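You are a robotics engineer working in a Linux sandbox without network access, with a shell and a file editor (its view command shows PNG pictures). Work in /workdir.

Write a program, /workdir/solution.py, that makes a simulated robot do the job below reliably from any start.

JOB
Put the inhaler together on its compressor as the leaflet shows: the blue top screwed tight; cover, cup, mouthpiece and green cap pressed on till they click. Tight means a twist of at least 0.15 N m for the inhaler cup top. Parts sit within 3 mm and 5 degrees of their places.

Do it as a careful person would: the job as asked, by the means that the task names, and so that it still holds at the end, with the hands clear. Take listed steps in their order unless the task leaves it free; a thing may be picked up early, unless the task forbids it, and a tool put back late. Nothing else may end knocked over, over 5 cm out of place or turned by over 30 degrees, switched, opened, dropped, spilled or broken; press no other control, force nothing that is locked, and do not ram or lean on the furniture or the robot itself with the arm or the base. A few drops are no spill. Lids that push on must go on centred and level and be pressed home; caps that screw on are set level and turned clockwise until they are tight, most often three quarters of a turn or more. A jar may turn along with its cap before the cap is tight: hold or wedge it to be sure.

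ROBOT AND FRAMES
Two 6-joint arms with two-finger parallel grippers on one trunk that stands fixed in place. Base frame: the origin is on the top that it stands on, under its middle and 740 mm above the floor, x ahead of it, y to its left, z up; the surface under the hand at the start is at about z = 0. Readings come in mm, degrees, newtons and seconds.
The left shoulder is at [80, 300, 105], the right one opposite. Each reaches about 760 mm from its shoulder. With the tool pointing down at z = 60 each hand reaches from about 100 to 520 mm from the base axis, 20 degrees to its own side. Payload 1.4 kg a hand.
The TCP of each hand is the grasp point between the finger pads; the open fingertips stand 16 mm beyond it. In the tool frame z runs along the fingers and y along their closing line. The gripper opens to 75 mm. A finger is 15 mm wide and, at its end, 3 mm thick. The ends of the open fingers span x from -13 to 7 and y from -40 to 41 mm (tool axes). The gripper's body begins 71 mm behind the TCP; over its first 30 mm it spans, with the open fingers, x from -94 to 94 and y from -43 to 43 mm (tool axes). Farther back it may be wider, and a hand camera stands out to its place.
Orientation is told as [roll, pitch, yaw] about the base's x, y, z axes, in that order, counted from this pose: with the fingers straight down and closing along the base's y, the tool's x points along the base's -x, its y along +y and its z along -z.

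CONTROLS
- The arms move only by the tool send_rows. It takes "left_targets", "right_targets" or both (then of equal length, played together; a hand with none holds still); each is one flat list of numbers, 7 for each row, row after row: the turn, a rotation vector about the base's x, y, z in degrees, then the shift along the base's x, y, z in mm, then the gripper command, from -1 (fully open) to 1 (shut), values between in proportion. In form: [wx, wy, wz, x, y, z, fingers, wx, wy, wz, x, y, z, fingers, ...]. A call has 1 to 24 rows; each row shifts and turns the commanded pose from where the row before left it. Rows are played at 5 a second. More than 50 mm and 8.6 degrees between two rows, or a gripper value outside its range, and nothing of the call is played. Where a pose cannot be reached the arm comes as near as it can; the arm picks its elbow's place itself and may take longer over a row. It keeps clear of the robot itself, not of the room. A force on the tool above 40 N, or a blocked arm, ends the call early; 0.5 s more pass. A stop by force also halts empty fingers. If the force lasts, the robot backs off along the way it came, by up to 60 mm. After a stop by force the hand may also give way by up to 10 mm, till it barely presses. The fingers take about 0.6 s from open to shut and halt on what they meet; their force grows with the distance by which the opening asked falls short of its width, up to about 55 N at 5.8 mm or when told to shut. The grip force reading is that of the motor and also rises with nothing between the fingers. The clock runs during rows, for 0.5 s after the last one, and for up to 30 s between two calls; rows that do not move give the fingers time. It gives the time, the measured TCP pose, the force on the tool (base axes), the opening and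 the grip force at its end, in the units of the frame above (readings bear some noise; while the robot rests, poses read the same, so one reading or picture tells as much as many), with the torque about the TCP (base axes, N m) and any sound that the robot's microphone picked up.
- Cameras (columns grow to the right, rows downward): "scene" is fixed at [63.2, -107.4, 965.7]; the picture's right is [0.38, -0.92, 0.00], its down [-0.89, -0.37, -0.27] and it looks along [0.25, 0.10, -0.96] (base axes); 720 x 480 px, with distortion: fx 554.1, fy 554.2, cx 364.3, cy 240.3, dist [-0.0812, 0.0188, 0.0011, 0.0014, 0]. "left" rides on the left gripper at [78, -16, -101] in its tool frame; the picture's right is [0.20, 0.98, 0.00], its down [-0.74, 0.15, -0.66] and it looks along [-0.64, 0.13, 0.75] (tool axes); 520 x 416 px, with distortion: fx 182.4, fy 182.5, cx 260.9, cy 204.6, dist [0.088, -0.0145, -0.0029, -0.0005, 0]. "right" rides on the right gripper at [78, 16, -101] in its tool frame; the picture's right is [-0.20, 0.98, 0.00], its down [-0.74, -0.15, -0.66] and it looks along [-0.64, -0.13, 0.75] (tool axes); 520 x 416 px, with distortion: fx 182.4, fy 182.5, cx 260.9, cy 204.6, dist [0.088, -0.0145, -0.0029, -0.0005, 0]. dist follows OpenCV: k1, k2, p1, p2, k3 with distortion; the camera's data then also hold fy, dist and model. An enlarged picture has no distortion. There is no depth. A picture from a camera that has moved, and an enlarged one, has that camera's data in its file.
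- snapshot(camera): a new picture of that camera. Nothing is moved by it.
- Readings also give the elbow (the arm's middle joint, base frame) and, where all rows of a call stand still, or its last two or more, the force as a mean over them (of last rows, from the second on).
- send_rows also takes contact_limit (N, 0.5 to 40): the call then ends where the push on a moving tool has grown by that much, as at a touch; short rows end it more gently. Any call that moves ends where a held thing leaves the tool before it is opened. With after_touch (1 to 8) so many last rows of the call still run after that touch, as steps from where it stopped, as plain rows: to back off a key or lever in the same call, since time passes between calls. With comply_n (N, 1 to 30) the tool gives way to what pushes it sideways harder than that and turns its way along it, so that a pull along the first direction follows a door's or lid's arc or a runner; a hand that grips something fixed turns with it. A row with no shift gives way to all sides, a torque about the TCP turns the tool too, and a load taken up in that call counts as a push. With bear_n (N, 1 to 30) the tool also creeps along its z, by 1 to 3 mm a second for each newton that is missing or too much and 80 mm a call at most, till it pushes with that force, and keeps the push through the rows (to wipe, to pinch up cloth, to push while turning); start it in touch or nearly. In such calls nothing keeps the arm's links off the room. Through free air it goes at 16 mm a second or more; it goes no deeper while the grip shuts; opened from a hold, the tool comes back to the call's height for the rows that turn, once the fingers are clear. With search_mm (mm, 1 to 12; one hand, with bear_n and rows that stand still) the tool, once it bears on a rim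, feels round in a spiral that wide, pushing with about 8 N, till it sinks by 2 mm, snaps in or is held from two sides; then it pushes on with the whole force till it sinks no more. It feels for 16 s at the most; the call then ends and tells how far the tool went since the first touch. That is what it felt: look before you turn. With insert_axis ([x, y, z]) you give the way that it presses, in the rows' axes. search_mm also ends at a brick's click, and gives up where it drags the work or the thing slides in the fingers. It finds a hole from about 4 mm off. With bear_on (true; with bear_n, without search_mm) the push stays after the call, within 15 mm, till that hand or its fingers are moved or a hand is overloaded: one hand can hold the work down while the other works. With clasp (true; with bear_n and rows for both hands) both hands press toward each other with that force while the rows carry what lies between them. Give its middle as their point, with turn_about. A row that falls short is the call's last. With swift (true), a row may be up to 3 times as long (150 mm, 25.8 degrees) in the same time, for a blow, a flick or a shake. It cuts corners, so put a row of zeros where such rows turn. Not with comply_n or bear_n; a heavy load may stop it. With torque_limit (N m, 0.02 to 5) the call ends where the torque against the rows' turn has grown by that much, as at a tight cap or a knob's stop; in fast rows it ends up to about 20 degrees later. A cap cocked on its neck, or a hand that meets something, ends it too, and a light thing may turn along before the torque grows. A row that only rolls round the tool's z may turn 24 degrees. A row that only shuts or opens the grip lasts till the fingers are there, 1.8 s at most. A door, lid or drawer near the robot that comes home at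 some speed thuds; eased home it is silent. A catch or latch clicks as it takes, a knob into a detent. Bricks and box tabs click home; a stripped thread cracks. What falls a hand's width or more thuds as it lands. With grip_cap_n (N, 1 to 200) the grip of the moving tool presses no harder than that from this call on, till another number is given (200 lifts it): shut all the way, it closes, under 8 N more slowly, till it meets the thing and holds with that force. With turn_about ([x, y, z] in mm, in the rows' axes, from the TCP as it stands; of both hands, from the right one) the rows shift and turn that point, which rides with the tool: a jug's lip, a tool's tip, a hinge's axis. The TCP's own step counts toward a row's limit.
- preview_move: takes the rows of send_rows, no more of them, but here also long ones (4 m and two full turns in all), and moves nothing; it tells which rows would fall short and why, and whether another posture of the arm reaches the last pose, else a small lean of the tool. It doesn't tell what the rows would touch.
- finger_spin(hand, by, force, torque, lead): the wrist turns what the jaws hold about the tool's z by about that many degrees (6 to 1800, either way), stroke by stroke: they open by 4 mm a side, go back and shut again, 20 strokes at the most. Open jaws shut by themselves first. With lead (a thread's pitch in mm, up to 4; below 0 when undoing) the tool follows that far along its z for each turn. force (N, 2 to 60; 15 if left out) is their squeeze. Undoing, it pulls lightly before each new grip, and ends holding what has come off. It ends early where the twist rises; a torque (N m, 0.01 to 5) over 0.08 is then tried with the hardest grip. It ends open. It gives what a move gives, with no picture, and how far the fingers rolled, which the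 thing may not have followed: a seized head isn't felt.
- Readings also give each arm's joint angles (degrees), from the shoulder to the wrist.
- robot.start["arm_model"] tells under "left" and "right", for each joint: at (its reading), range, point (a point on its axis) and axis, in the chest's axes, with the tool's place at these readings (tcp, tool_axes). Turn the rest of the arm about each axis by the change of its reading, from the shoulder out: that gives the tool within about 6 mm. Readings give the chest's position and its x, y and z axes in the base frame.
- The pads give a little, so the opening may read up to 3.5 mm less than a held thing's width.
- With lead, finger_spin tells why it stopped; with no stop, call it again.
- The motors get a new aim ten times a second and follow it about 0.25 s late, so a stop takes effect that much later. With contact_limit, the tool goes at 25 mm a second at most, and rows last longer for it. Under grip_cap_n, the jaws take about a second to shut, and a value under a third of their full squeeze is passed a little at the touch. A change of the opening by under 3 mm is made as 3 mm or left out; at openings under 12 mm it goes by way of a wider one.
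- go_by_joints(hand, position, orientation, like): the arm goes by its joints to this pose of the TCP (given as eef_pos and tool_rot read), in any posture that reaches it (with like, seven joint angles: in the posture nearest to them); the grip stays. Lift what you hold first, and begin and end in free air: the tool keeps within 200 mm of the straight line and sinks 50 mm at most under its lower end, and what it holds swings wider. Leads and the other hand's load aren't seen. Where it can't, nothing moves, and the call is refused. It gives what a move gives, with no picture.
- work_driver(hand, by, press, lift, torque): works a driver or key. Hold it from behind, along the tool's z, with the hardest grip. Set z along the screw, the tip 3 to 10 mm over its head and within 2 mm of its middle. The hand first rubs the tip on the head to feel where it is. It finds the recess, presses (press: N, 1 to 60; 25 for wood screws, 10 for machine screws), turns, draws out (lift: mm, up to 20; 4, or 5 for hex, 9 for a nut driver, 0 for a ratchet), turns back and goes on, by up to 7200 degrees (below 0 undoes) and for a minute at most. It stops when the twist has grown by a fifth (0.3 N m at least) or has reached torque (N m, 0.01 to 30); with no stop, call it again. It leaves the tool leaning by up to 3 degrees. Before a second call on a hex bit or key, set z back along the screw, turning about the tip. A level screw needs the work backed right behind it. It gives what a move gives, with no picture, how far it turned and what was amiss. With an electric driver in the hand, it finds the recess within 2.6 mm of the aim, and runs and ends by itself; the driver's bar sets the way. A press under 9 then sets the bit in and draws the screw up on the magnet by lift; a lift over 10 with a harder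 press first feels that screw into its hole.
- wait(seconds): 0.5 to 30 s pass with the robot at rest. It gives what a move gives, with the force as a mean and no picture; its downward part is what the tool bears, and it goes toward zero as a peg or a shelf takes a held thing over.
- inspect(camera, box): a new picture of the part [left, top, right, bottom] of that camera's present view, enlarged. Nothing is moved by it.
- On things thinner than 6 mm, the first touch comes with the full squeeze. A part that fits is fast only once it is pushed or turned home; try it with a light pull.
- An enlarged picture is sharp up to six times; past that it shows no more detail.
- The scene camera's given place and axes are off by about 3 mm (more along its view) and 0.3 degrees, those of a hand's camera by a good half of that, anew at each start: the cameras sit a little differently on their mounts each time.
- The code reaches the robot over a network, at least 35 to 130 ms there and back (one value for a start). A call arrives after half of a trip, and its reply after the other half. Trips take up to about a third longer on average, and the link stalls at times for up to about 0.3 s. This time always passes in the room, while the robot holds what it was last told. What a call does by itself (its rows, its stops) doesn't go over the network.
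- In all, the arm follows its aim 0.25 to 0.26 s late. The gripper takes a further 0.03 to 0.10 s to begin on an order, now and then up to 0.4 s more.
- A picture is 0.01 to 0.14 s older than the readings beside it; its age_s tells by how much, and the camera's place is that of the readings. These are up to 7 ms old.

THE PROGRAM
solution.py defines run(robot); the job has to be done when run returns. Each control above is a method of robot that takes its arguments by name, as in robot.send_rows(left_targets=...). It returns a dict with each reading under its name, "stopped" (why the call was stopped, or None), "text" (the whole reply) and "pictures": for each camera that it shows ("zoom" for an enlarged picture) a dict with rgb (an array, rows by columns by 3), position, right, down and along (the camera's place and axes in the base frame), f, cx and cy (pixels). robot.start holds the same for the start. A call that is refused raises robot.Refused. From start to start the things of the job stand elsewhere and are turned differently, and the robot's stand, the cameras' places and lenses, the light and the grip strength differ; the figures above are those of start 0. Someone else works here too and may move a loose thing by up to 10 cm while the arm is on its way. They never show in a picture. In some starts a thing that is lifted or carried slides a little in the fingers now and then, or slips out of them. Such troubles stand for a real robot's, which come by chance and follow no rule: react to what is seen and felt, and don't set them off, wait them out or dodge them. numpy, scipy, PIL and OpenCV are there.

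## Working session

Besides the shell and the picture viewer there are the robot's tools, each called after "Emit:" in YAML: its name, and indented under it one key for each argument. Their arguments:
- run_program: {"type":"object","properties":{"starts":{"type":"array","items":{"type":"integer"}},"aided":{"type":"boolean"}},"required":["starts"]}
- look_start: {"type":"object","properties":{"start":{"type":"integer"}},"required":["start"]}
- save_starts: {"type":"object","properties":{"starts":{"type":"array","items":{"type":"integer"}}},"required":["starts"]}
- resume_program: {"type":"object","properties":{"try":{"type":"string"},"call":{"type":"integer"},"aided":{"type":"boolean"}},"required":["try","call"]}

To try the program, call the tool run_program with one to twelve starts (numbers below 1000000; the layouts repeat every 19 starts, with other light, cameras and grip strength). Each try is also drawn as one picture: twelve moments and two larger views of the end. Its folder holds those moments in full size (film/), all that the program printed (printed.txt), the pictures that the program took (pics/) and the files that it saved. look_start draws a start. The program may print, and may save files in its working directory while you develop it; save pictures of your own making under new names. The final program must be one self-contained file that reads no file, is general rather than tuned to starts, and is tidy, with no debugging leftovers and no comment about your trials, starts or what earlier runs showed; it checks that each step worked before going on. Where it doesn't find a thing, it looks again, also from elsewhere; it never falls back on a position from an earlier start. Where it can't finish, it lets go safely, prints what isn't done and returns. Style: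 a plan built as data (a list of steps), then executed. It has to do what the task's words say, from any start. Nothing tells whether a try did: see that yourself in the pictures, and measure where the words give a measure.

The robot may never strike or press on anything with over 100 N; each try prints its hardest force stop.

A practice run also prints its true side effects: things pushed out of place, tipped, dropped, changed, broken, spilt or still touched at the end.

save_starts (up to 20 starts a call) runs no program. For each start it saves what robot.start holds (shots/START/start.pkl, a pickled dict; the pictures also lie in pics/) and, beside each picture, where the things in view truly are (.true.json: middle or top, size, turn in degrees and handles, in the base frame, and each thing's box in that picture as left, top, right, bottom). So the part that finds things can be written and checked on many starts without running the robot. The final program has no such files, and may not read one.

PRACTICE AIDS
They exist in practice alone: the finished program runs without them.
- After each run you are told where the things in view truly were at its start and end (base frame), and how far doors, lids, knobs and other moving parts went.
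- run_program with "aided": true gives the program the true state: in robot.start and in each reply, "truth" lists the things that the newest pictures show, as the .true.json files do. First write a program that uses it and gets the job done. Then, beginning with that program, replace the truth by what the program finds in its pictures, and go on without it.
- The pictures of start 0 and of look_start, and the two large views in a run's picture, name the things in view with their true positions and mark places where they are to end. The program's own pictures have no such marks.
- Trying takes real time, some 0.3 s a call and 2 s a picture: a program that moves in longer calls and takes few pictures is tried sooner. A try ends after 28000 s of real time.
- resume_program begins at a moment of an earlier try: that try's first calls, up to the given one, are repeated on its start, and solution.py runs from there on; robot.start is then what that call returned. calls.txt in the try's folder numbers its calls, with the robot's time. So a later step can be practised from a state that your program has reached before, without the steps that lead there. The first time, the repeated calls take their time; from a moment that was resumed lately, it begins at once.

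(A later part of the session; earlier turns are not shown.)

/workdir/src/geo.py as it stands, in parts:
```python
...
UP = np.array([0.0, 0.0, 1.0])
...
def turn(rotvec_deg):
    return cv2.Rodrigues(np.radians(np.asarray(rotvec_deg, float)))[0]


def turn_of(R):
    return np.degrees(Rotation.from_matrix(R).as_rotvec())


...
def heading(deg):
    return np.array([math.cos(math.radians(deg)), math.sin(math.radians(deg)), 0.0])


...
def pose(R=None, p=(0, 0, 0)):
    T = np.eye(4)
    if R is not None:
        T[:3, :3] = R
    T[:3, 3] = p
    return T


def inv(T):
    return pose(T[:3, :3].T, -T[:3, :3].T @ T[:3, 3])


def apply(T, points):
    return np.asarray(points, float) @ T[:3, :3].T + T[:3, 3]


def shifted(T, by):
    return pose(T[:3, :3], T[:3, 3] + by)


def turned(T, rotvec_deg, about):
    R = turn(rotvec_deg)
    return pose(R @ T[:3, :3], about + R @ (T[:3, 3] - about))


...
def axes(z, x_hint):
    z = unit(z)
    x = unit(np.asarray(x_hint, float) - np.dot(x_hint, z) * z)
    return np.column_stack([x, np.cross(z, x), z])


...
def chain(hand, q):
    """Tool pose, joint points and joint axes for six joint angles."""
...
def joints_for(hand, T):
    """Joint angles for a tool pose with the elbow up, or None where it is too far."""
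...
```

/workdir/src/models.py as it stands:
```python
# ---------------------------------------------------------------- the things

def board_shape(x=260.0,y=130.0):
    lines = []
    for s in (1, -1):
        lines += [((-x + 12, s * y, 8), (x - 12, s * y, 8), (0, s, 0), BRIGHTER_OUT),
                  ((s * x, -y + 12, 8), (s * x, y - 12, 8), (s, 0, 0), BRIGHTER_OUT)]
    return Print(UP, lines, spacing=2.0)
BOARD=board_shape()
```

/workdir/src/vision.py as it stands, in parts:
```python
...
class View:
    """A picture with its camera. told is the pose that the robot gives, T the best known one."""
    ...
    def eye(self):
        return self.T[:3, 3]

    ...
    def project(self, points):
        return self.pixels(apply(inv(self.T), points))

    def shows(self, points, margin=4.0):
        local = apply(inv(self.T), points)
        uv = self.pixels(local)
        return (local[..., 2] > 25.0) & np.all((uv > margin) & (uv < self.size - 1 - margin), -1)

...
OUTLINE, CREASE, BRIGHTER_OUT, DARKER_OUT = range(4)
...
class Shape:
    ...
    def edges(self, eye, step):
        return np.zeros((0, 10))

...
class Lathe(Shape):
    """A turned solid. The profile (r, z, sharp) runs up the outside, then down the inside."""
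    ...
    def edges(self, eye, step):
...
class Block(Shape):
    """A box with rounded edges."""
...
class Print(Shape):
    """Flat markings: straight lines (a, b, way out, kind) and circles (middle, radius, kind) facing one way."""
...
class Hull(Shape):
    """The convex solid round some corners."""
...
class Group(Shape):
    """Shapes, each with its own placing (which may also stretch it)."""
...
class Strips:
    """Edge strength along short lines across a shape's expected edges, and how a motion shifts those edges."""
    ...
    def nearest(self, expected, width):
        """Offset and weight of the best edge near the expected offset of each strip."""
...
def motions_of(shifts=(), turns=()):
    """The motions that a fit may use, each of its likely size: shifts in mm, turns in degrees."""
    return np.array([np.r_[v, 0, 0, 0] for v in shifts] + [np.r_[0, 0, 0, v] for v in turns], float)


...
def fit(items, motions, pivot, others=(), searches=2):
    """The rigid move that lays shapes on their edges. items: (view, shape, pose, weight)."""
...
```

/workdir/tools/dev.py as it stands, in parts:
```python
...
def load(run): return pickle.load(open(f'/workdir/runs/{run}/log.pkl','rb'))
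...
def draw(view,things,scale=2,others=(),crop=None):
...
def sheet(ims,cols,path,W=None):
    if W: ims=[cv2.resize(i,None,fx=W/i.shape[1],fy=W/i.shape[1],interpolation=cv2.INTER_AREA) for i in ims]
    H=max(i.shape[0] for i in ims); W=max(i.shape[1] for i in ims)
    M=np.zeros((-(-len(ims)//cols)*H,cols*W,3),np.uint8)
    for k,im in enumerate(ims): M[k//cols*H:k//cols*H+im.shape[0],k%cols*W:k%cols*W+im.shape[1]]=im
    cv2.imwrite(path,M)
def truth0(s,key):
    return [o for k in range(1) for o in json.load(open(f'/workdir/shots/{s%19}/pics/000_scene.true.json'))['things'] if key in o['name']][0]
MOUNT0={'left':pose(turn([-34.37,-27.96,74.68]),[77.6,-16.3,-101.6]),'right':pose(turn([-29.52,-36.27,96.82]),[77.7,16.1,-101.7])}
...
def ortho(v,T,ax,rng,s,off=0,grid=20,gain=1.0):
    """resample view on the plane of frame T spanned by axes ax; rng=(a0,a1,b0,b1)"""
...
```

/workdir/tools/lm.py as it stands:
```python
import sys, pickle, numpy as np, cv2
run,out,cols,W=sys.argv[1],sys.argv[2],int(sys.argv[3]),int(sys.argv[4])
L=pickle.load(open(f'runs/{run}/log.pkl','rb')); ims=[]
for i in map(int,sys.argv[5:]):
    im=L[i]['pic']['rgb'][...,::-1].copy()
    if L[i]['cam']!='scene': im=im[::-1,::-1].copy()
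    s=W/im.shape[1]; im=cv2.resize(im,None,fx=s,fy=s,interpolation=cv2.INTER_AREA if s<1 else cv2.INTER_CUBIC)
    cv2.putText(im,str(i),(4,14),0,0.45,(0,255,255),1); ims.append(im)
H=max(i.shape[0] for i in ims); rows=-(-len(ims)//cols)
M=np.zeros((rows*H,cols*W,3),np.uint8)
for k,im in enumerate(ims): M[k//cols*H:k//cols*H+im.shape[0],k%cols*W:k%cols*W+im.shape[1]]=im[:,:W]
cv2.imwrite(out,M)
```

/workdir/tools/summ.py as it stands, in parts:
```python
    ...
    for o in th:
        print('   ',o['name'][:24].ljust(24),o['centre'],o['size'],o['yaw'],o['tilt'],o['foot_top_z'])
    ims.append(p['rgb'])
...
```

```bash
cd /workdir
cat > tools/t5.py <<'EOF'
exec(open('tools/dev.py').read())
s=17;L=load(f'004_start{s}'); b=truth0(s,'board'); c=truth0(s,'compr')
B=pose(turn([0,0,b['yaw']]),b['centre'][:2]+[0]); C=pose(turn([0,0,c['yaw']]),c['centre'][:2]+[0])
v=View(L[0]['pic'])
f=fit([(v,BOARD,B,1)],motions_of(np.eye(3)*5,np.eye(3)*[.3,.3,1]),B[:3,3]); E=inv(f.move)
z=View(L[1]['pic']); z.T=E@z.T
ims=[ortho(z,C,(0,1),(-95,95,-70,65),4,off=76,grid=10)]
for i,ax,off,rng in ((10,(0,2),-55,(-95,95,0,90)),(38,(1,2),85,(-65,65,0,90)),(46,(0,2),-55,(-95,95,0,90))):
    v=View(L[i-1]['pic']); tcp=(v.T@inv(MOUNT0[L[i]['cam']]))[:3,3]
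    body=Block((-85,-55,8),(85,55,76),8)
    f=fit([(v,BOARD,B,1),(v,body,C,1)],motions_of(np.eye(3)*3,np.eye(3)*2),tcp,searches=3); v.T=inv(f.move)@v.T
    print(f.support,apply(f.move,tcp)-tcp)
    ims.append(ortho(v,C,ax,rng,4,off=off,grid=10))
sheet(ims,2,'pics/a.png')
EOF
python3 tools/t5.py
```

```text
0.9034756556778245 [ 1.74 -0.23  0.28]
0.9366336737613409 [ 3.48 -4.7   1.32]
0.6949017418270509 [-0.16 -3.75  1.66]
```

View /workdir/pics/a.png

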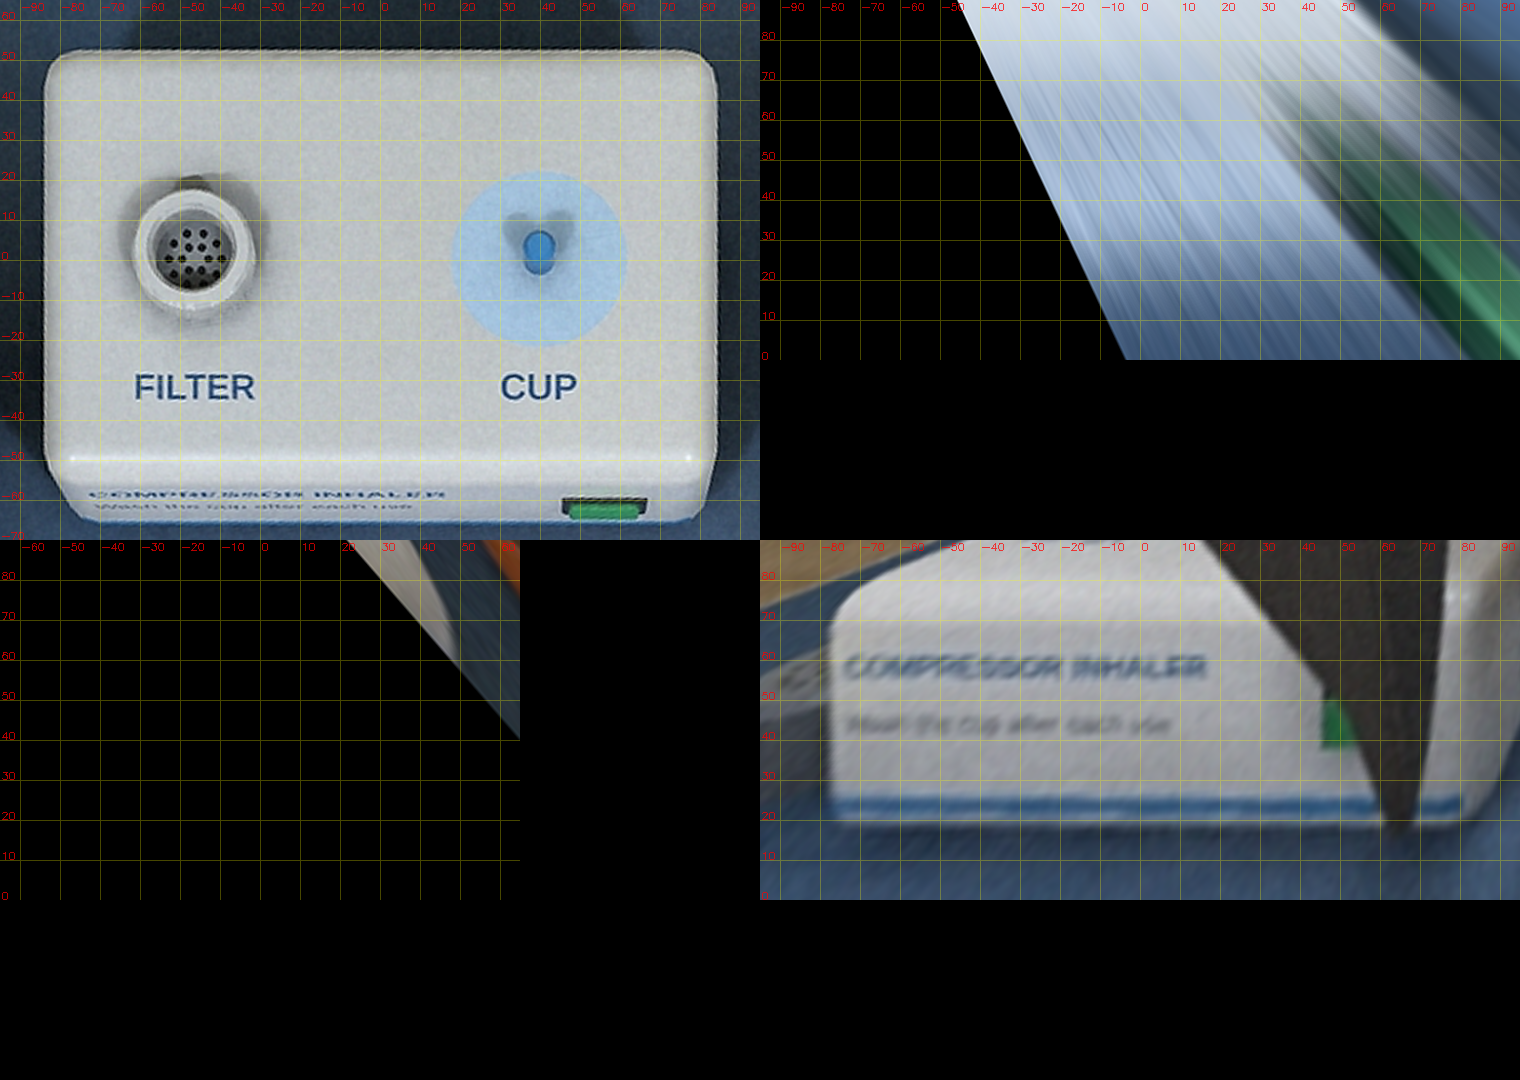

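```bash
cd /workdir; cat > tools/pm.py <<'EOF'
# parametric models for bundle adjustment
P0=dict(
 comp=dict(hx=85,hy=55,top=76,bot=11,rnd=8,cx=40,dr=22,sr=4,st=89,sc=1.5,fx=-47,fr=15.2,fh=86,fc=1.5,fi=10,fic=1.2,ffl=77),
 filter=dict(r=9.4,h=22,c=1.2,cz=1.2),
 cover=dict(r=18.3,h=26,rt=16,zc=23),
 cap=dict(r=14.4,h=13,rt=12.5,zc=11),
 cone=dict(r=12.5,z1=2,r2=7.5,z2=7,r3=7,z3=25,r4=5.3,z4=31,r5=5,z5=45,r6=4.3,h=46),
 top=dict(r=21.8,z1=14,r2=13.5,z2=22,z3=26,r4=11,z5=40.5,r6=10,h=42,ri=8.5),
 mouth=dict(r=14.5,z1=38,r2=11.3,z2=44.7,r3=10.2,h=46,ri=8.3,sz=22,sa=15,k=1.33,a0=9.3,l1=24,a1=8.6,l2=40,a2=7,l3=47.5,a3=8,l4=51,ai=6,rb=11.4),
 cup=dict(r=19,rb=17.5,zb=1.5,z1=38,rt=18.2,h=48,ri=16,rtt=17.2),
)
def build(n,p):
    globals().update({'_'+k:v for k,v in p.items()}); g=type('G',(),p)
    if n=='comp':
        return Group([Block((-g.hx,-g.hy,g.bot),(g.hx,g.hy,g.top),g.rnd),Print(UP,circles=[(np.array([g.cx,0,g.top]),g.dr,OUTLINE)]),
          (Lathe([(0,g.top-1,-1),(g.sr,g.top-1,-1),(g.sr,g.top,1),(g.sr,g.st-g.sc,0),(g.sr-g.sc,g.st,0),(0,g.st)]),pose(p=(g.cx,0,0))),
          (Lathe([(0,g.top-1,-1),(g.fr,g.top-1,-1),(g.fr,g.top,1),(g.fr,g.fh-g.fc),(g.fr-g.fc,g.fh),(g.fi+g.fic,g.fh),(g.fi,g.fh-g.fic),(g.fi,g.ffl),(0,g.ffl)]),pose(p=(g.fx,0,0)))])
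    if n=='filter': return Lathe([(0,0),(g.r-g.c,0),(g.r,g.cz),(g.r,g.h-g.cz),(g.r-g.c,g.h),(0,g.h)])
    if n in('cover','cap'): return Lathe([(0,0),(g.r,0),(g.r,g.zc),(g.rt,g.h),(0,g.h)])
    if n=='cone': return Lathe([(0,0),(g.r,0),(g.r,g.z1),(g.r2,g.z2),(g.r3,g.z3,0),(g.r4,g.z4,0),(g.r5,g.z5),(g.r6,g.h),(0,g.h)])
    if n=='top': return Lathe([(0,0),(g.r,0),(g.r,g.z1),(g.r2,g.z2),(g.r2,g.z3),(g.r4,g.z3),(g.r4,g.z5),(g.r6,g.h),(g.ri,g.h),(g.ri,20,-1),(0,20)])
    if n=='cup': return Lathe([(0,0),(g.rb,0),(g.r,g.zb),(g.r,g.z1),(g.rt,g.z1,0),(g.rt,g.h-1,0),(g.rtt,g.h),(g.ri,g.h),(g.ri,20,-1),(0,20)])
    if n=='mouth':
        body=Lathe([(0,16),(g.rb,16,-1),(g.rb,0),(g.r,0),(g.r,g.z1),(g.r2,g.z1),(g.r2,g.z2),(g.r3,g.h),(g.ri,g.h),(g.ri,20,-1),(0,20)])
        sp=Lathe([(0,9,-1),(g.a0,9,-1),(g.a0,13,0),(g.a1,g.l1,0),(g.a2,g.l2,0),(g.a2,g.l3),(g.a3,g.l3),(g.a3,g.l4),(g.ai,g.l4),(g.ai,30,-1),(0,30)])
        d=np.array([math.cos(math.radians(g.sa)),0,math.sin(math.radians(g.sa))])
        return Group([body,(sp,pose(axes(d,[0,1,0])@np.diag([g.k,1,1]),(0,0,g.sz)))])
KEY=dict(comp='compr',filter='felt',cover='cover',cap='valve',cone='cone',top='cup top',mouth='mouth',cup='medic')
EOF
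cat > tools/ba.py <<'EOF'
exec(open('tools/dev.py').read()); exec(open('tools/pm.py').read())
from scipy.spatial import cKDTree
import scipy.sparse as sp, scipy.sparse.linalg as spl
def finger(s,op):
    pts=[(x,s*(op/2+t),z) for x,z,th in ((7,16,3),(-5,16,3),(7,-5,7),(-24,-5,7),(7,-52,30),(-70,-52,30)) for t in (0,th)]
    return Hull(pts)
RAIL=Hull([(x,y,z) for x in(-94,11) for y in(-70,70) for z in(-52,-90)])
def screens(v,h,op=75):
    T=v.T@inv(MOUNT0[h]); v.screens=[(finger(1,op),T),(finger(-1,op),T),(RAIL,T)]
def setup():
    stations=[];objs={}
    S={n:build(n,p) for n,p in P0.items()}
    for s in (0,17):
        L=load(f'004_start{s}'); b=truth0(s,'board'); B=pose(turn([0,0,b['yaw']]),b['centre'][:2]+[0])
        v=View(L[0]['pic']); f=fit([(v,BOARD,B,1)],motions_of(np.eye(3)*5,np.eye(3)*[.3,.3,1]),B[:3,3])
        B=turned(B,[0,0,turn_of(f.move[:3,:3])[2]],B[:3,3]); objs[s,'board']=B
        f=fit([(v,BOARD,B,1)],motions_of(np.eye(3)*5,np.eye(3)*[.3,.3,.01]),B[:3,3]); E=inv(f.move)
        vs=[View(l['pic']) for l in L[:9]]
        for w in vs: w.T=E@w.T
        stations.append(dict(s=s,views=vs,tags=[l['tag'] for l in L[:9]],h='scene',ids=list(range(9))))
        for n,k in KEY.items():
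            o=truth0(s,k); c=np.array(o['centre']); z=[w for w,l in zip(vs,L) if k in l['tag']][0]
            if n=='comp': c0=[pose(turn([0,0,o['yaw']]),[c[0],c[1],0])]
            elif o['tilt']==0 and n!='mouth': c0=[pose(p=[c[0],c[1],o['foot_top_z'][0]])]
            else:
                mid=np.array([18.5,0,23]) if n=='mouth' else np.array([0,0,o['size'][2]/2]); c0=[]
                for a in range(0,360,15):
                    for R in ([turn([0,0,a])] if o['tilt']==0 else [axes(heading(a),heading(a+90*sg)) for sg in ((1,-1) if n=='mouth' else (1,))]):
                        c0.append(pose(R,c-R@mid))
            best=None
            for T in c0:
                f=fit([(z,S[n],T,1)],motions_of(np.eye(3)[:2]*2,[UP*(6 if len(c0)>1 else 1)]),c,searches=2)
                if best is None or f.support>best[0]: best=(f.support,f.move@T)
            objs[s,n]=best[1]; print(s,n,round(best[0],2))
        for i in range(9,len(L),2):
            h=L[i]['cam']; v,z=View(L[i]['pic']),View(L[i+1]['pic']); tcp=(v.T@inv(MOUNT0[h]))[:3,3]
            off={(0,'left'):[1.2,-.5,.5,-1,.9,-1.8],(0,'right'):[1.1,.5,0,-.5,1.3,-3.6],(17,'left'):[1,-1,1,-1.2,1.5,1.6],(17,'right'):[0,-.8,1,-1.5,-.3,1.6]}[s,h]
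            Tt=v.T@inv(MOUNT0[h]); E=chain(h,joints_for(h,Tt)+off)[0]@inv(Tt); v.T=E@v.T; z.T=E@z.T
            n0=[n for n,k in KEY.items() if k in L[i]['tag']][0]
            if s==17 and h=='right' and n0=='cup': objs[s,'cup2']=shifted(objs[s,'cup'],[4,-1,0])
            for it in (3,1):
                screens(v,h); screens(z,h)
                items=[(v,BOARD,objs[s,'board'],1)]+[(v,S[n],objs[s,n],1) for n in KEY if n!='cup']+([(z,S[n0],objs[s,n0],.5)] if it==1 and not (s==17 and n0=='cup') else [])
                f=fit(items,motions_of(np.eye(3)*it,np.eye(3)*it*.4),tcp); E=inv(f.move); v.T=E@v.T; z.T=E@z.T
            screens(v,h); screens(z,h)
            stations.append(dict(s=s,views=[v,z],tags=['',L[i]['tag']],h=h,ids=[i,i+1]))
    objs[17,'cup']=objs.pop((17,'cup2')); 
    return stations,objs
def adjust(stations,objs,P,widths,fixed=()):
    idx={};n=0
    for k in range(len(stations)): idx['st',k]=n;n+=6
    for k in objs: idx[k]=n;n+=6
    for nm in P:
        for q in P[nm]: idx[nm,q]=n;n+=1
    I6=np.eye(6)
    for width in widths:
        S={nm:build(nm,p) for nm,p in P.items()}; S['board']=BOARD
        D={nm:{q:build(nm,{**p,q:p[q]+(.002 if q=='k' else .04)}) for q in p} for nm,p in P.items()}
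        H=np.zeros((n,n)); g=np.zeros(n); tot={}
        for k,st in enumerate(stations):
            s=st['s']
            for v,tag in zip(st['views'],st['tags']):
                for nm in S:
                    if nm=='cup' and s==17 and (st['h']!='right' or st['ids'][0]<45): continue
                    T=objs[s,nm]; piv=T[:3,3]
                    if nm not in('board','comp') and not v.shows(piv[None])[0]: continue
                    others=[(S[m],objs[s,m]) for m in S if m!=nm]
                    z=Strips(v,S[nm],T,others,I6,piv,0.0) if width<3 else Strips(v,S[nm],T,others,I6,piv,2.0)
                    if z.count<5: continue
                    off,w=z.nearest(np.zeros(z.count),width*(1 if v.dist is None else .6)); t=tot.setdefault(nm,[0,0,0]); t[0]+=w.sum();t[1]+=z.count; t[2]+=(w*off**2).sum()
                    cp=v.eye; Jc=-z.slopes.copy(); Jc[:,3:]-=np.radians(np.cross(piv-cp,z.slopes[:,:3]))
                    cols=list(range(idx['st',k],idx['st',k]+6))+list(range(idx[s,nm],idx[s,nm]+6)); J=[Jc,z.slopes]
                    if nm in P and v.dist is None:
                        eye=apply(inv(T),v.eye); step=float(np.clip(max(np.linalg.norm(eye),110.0)/v.f[0]*6.0,1.0,4.0))
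                        e0=S[nm].edges(eye,step); ii=cKDTree(v.project(apply(T,e0[:,:3]))).query(z.uv)[1]; e0=e0[ii]
                        for q in P[nm]:
                            e=D[nm][q].edges(eye,step); d,jj=cKDTree(e[:,:3]).query(e0[:,:3])
                            sl=np.sum((v.project(apply(T,e[jj,:3]))-z.uv)*z.normal,1)/(.002 if q=='k' else .04)*(d<.1)
                            J.append(sl[:,None]); cols.append(idx[nm,q])
                    J=np.hstack(J); H[np.ix_(cols,cols)]+=J.T@(J*w[:,None]); g[cols]+=J.T@(off*w)
        pr=np.ones(n)*2.0
        for k in objs:
            a=idx[k]
            if k[1]=='board': pr[a:a+6]=1e8
            elif k[1]=='comp' or abs(objs[k][2,2])>.99: pr[a+2:a+5]=1e8
        for nm in P:
            for q in P[nm]: pr[idx[nm,q]]=1e8 if (nm,q) in fixed else (2000 if q=='k' else 10)
        x=np.linalg.solve(H+np.diag(pr),g)
        for k,st in enumerate(stations):
            m=x[idx['st',k]:][:6]; E=shifted(turned(np.eye(4),m[3:],st['views'][0].eye),m[:3])
            for v in st['views']:
                v.T=E@v.T; v.screens=[(a,E@b) for a,b in v.screens]
        for k in objs:
            m=x[idx[k]:][:6]; objs[k]=shifted(turned(objs[k],m[3:],objs[k][:3,3]),m[:3])
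        for nm in P:
            for q in P[nm]: P[nm][q]+=x[idx[nm,q]]
        print(width,{k:(round(float(t[0]/t[1]),2),round(float(np.sqrt(t[2]/t[0])),2)) for k,t in tot.items()})
    for nm in P: print(nm,{k:round(float(v),2) for k,v in P[nm].items()})
def show(stations,objs,P,sel,path,cols=4,size=390):
    ims=[]
    for s,i in sel:
        for st in stations:
            if st['s']==s and i in st['ids']:
                k=st['ids'].index(i); v=st['views'][k]; nm=[n for n,kk in KEY.items() if kk in st['tags'][k]][0]
                ims.append(draw(v,[(build(nm,P[nm]),objs[s,nm])],3,crop=size))
    sheet(ims,cols,path)
if __name__=='__main__':
    stations,objs=setup(); P={k:dict(v) for k,v in P0.items()}
    adjust(stations,objs,P,[4,4,3,3,2,2,1.5,1.5])
    pickle.dump((stations,objs,P),open('ba.pkl','wb'))
    show(stations,objs,P,[(17,10),(17,36),(0,18),(0,24),(0,30),(0,36),(0,54),(17,50),(0,58),(0,64),(17,58),(17,62)],'pics/a.png')
EOF
time python3 tools/ba.py
```

```text
0 comp 0.62
0 filter 0.73
0 cover 0.57
0 cap 0.66
0 cone 0.51
0 top 0.55
0 mouth 0.66
0 cup 0.7
17 comp 0.64
17 filter 0.73
17 cover 0.55
17 cap 0.73
17 cone 0.55
17 top 0.55
17 mouth 0.56
17 cup 0.65
4 {'comp': (0.77, 1.13), 'filter': (0.87, 0.9), 'cover': (0.83, 1.03), 'cap': (0.85, 1.11), 'cone': (0.85, 1.27), 'top': (0.79, 1.34), 'mouth': (0.77, 1.5), 'cup': (0.64, 1.63), 'board': (0.93, 0.96)}
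4 {'comp': (0.79, 0.97), 'filter': (0.87, 0.83), 'cover': (0.86, 0.72), 'cap': (0.86, 0.85), 'cone': (0.89, 0.88), 'top': (0.81, 1.18), 'mouth': (0.82, 1.29), 'cup': (0.68, 1.32), 'board': (0.95, 0.4)}
3 {'comp': (0.78, 0.74), 'filter': (0.84, 0.73), 'cover': (0.84, 0.6), 'cap': (0.84, 0.76), 'cone': (0.86, 0.77), 'top': (0.77, 0.94), 'mouth': (0.8, 1.05), 'cup': (0.65, 1.07), 'board': (0.94, 0.32)}
3 {'comp': (0.79, 0.66), 'filter': (0.84, 0.72), 'cover': (0.84, 0.59), 'cap': (0.84, 0.75), 'cone': (0.87, 0.75), 'top': (0.78, 0.9), 'mouth': (0.81, 1.02), 'cup': (0.65, 1.04), 'board': (0.95, 0.29)}
2 {'comp': (0.76, 0.49), 'filter': (0.8, 0.58), 'cover': (0.81, 0.46), 'cap': (0.78, 0.64), 'cone': (0.82, 0.61), 'top': (0.71, 0.7), 'mouth': (0.75, 0.82), 'cup': (0.59, 0.79), 'board': (0.94, 0.27)}
2 {'comp': (0.74, 0.48), 'filter': (0.8, 0.56), 'cover': (0.81, 0.46), 'cap': (0.78, 0.62), 'cone': (0.82, 0.6), 'top': (0.72, 0.69), 'mouth': (0.76, 0.8), 'cup': (0.6, 0.75), 'board': (0.94, 0.27)}
1.5 {'comp': (0.71, 0.41), 'filter': (0.77, 0.46), 'cover': (0.79, 0.38), 'cap': (0.74, 0.54), 'cone': (0.77, 0.53), 'top': (0.67, 0.58), 'mouth': (0.71, 0.68), 'cup': (0.56, 0.61), 'board': (0.93, 0.26)}
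1.5 {'comp': (0.72, 0.4), 'filter': (0.77, 0.44), 'cover': (0.79, 0.38), 'cap': (0.74, 0.54), 'cone': (0.78, 0.52), 'top': (0.67, 0.57), 'mouth': (0.71, 0.66), 'cup': (0.56, 0.6), 'board': (0.93, 0.25)}
comp {'hx': 84.66, 'hy': 54.73, 'top': 75.57, 'bot': 10.91, 'rnd': 8.98, 'cx': 39.89, 'dr': 21.82, 'sr': 3.71, 'st': 88.83, 'sc': 1.81, 'fx': -45.77, 'fr': 14.89, 'fh': 84.51, 'fc': 0.01, 'fi': 10.07, 'fic': -1.01, 'ffl': 75.53}
filter {'r': 9.3, 'h': 22.05, 'c': 1.02, 'cz': 1.44}
cover {'r': 18.54, 'h': 25.84, 'rt': 16.5, 'zc': 22.62}
cap {'r': 14.42, 'h': 13.24, 'rt': 13.09, 'zc': 10.78}
cone {'r': 12.71, 'z1': 0.24, 'r2': 7.64, 'z2': 8.05, 'r3': 7.43, 'z3': 21.11, 'r4': 5.96, 'z4': 29.13, 'r5': 5.97, 'z5': 44.34, 'r6': 5.74, 'h': 44.78}
top {'r': 21.81, 'z1': 14.03, 'r2': 14.42, 'z2': 26.12, 'z3': 26.15, 'r4': 11.39, 'z5': 40.35, 'r6': 10.3, 'h': 42.12, 'ri': 8.82}
mouth {'r': 14.45, 'z1': 37.9, 'r2': 10.95, 'z2': 45.51, 'r3': 10.88, 'h': 45.68, 'ri': 8.29, 'sz': 22.79, 'sa': 17.29, 'k': 1.29, 'a0': 9.1, 'l1': 24.76, 'a1': 9.06, 'l2': 40.15, 'a2': 7.08, 'l3': 49.7, 'a3': 7.95, 'l4': 51.06, 'ai': 5.92, 'rb': 10.52}
cup {'r': 18.87, 'rb': 16.84, 'zb': 1.97, 'z1': 39.01, 'rt': 18.05, 'h': 47.93, 'ri': 15.67, 'rtt': 16.9}
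real	0m55.150s
user	1m1.317s
sys	0m1.614s
```

View /workdir/pics/a.png

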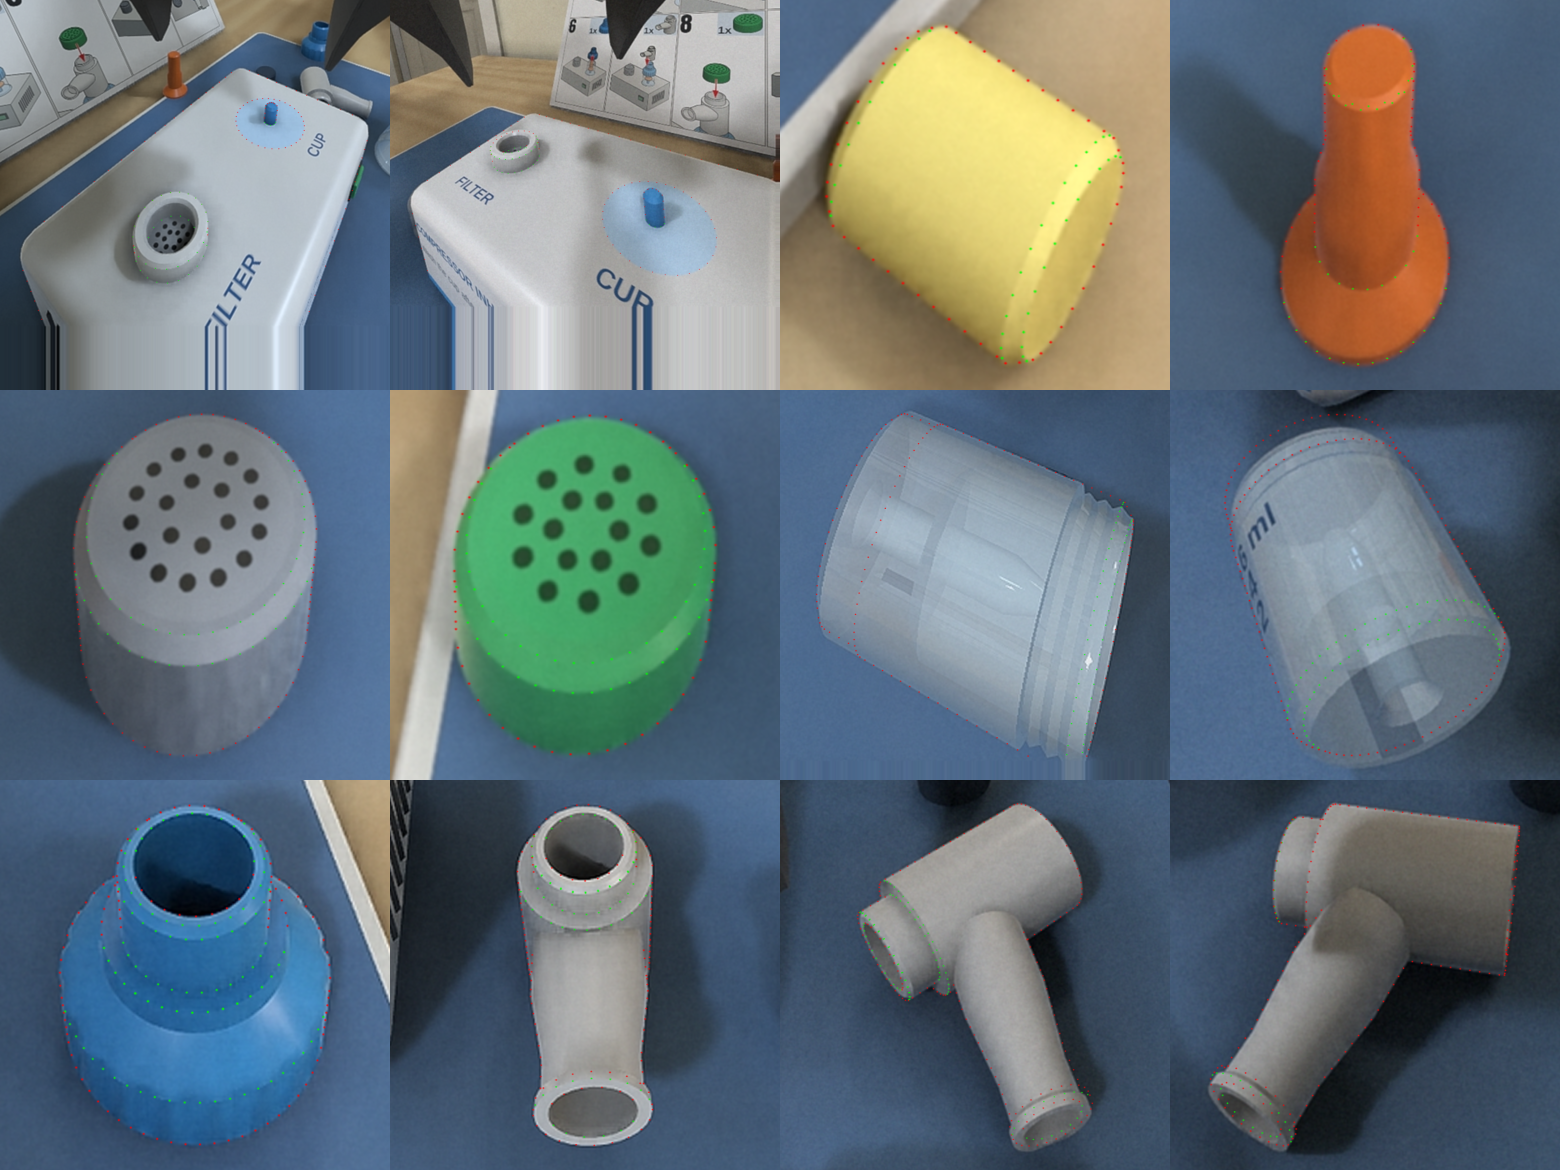

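```bash
cd /workdir && ls -la . src tools runs && wc -l src/* tools/*
```

```text
.:
total 453496
drwxr-xr-x  8 agent agent      4096 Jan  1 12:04 .
drwxr-xr-x 22 root  root       4096 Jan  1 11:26 ..
-rw-r--r--  1 agent agent 464306597 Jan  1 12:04 ba.pkl
drwxr-xr-x  2 agent agent      4096 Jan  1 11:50 pics
drwxr-xr-x  8 agent agent      4096 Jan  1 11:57 runs
drwxr-xr-x 21 agent agent      4096 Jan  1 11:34 shots
-rw-r--r--  1 agent agent     28067 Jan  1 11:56 solution.py
drwxr-xr-x  2 agent agent      4096 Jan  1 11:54 src
drwxr-xr-x  3 agent agent      4096 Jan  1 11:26 start0
drwxr-xr-x  2 agent agent      4096 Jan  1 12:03 tools

runs:
total 32
drwxr-xr-x 8 agent agent 4096 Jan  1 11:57 .
drwxr-xr-x 8 agent agent 4096 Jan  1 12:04 ..
drwxr-xr-x 4 agent agent 4096 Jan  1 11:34 002_start0
drwxr-xr-x 4 agent agent 4096 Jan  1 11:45 003_start0
drwxr-xr-x 4 agent agent 4096 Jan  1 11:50 004_start0
drwxr-xr-x 4 agent agent 4096 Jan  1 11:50 004_start17
drwxr-xr-x 4 agent agent 4096 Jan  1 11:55 005_start3
drwxr-xr-x 4 agent agent 4096 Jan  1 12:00 006_start3

src:
total 60
drwxr-xr-x 2 agent agent  4096 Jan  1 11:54 .
drwxr-xr-x 8 agent agent  4096 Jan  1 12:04 ..
-rw-r--r-- 1 agent agent   855 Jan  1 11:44 e1.py
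-rw-r--r-- 1 agent agent  1507 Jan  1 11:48 e2.py
-rw-r--r-- 1 agent agent  1282 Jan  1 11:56 e3.py
-rw-r--r-- 1 agent agent  1906 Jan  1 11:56 exp_common.py
-rw-r--r-- 1 agent agent  5059 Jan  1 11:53 geo.py
-rw-r--r-- 1 agent agent   383 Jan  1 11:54 models.py
-rw-r--r-- 1 agent agent  1024 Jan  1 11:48 view0.py
-rw-r--r-- 1 agent agent 19820 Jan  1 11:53 vision.py

tools:
total 64
drwxr-xr-x 2 agent agent 4096 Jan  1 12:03 .
drwxr-xr-x 8 agent agent 4096 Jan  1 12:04 ..
-rw-r--r-- 1 agent agent 7039 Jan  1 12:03 ba.py
-rw-r--r-- 1 agent agent 2972 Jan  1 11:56 dev.py
-rw-r--r-- 1 agent agent  890 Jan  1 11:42 kin0.py
-rw-r--r-- 1 agent agent 1305 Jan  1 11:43 kin1.py
-rw-r--r-- 1 agent agent  692 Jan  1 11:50 lm.py
-rw-r--r-- 1 agent agent  528 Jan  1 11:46 mont.py
-rw-r--r-- 1 agent agent 2419 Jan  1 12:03 pm.py
-rw-r--r-- 1 agent agent  842 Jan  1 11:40 summ.py
-rw-r--r-- 1 agent agent 1013 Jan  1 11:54 t1.py
-rw-r--r-- 1 agent agent 1672 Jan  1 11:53 t2.py
-rw-r--r-- 1 agent agent 1351 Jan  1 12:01 t3.py
-rw-r--r-- 1 agent agent  954 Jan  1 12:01 t4.py
-rw-r--r-- 1 agent agent  852 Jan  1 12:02 t5.py
   18 src/e1.py
   31 src/e2.py
   26 src/e3.py
   34 src/exp_common.py
  152 src/geo.py
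    9 src/models.py
   22 src/view0.py
  411 src/vision.py
  111 tools/ba.py
   43 tools/dev.py
   21 tools/kin0.py
   29 tools/kin1.py
   12 tools/lm.py
   10 tools/mont.py
   28 tools/pm.py
   17 tools/summ.py
   17 tools/t1.py
   26 tools/t2.py
   25 tools/t3.py
   17 tools/t4.py
   14 tools/t5.py
 1073 total
```

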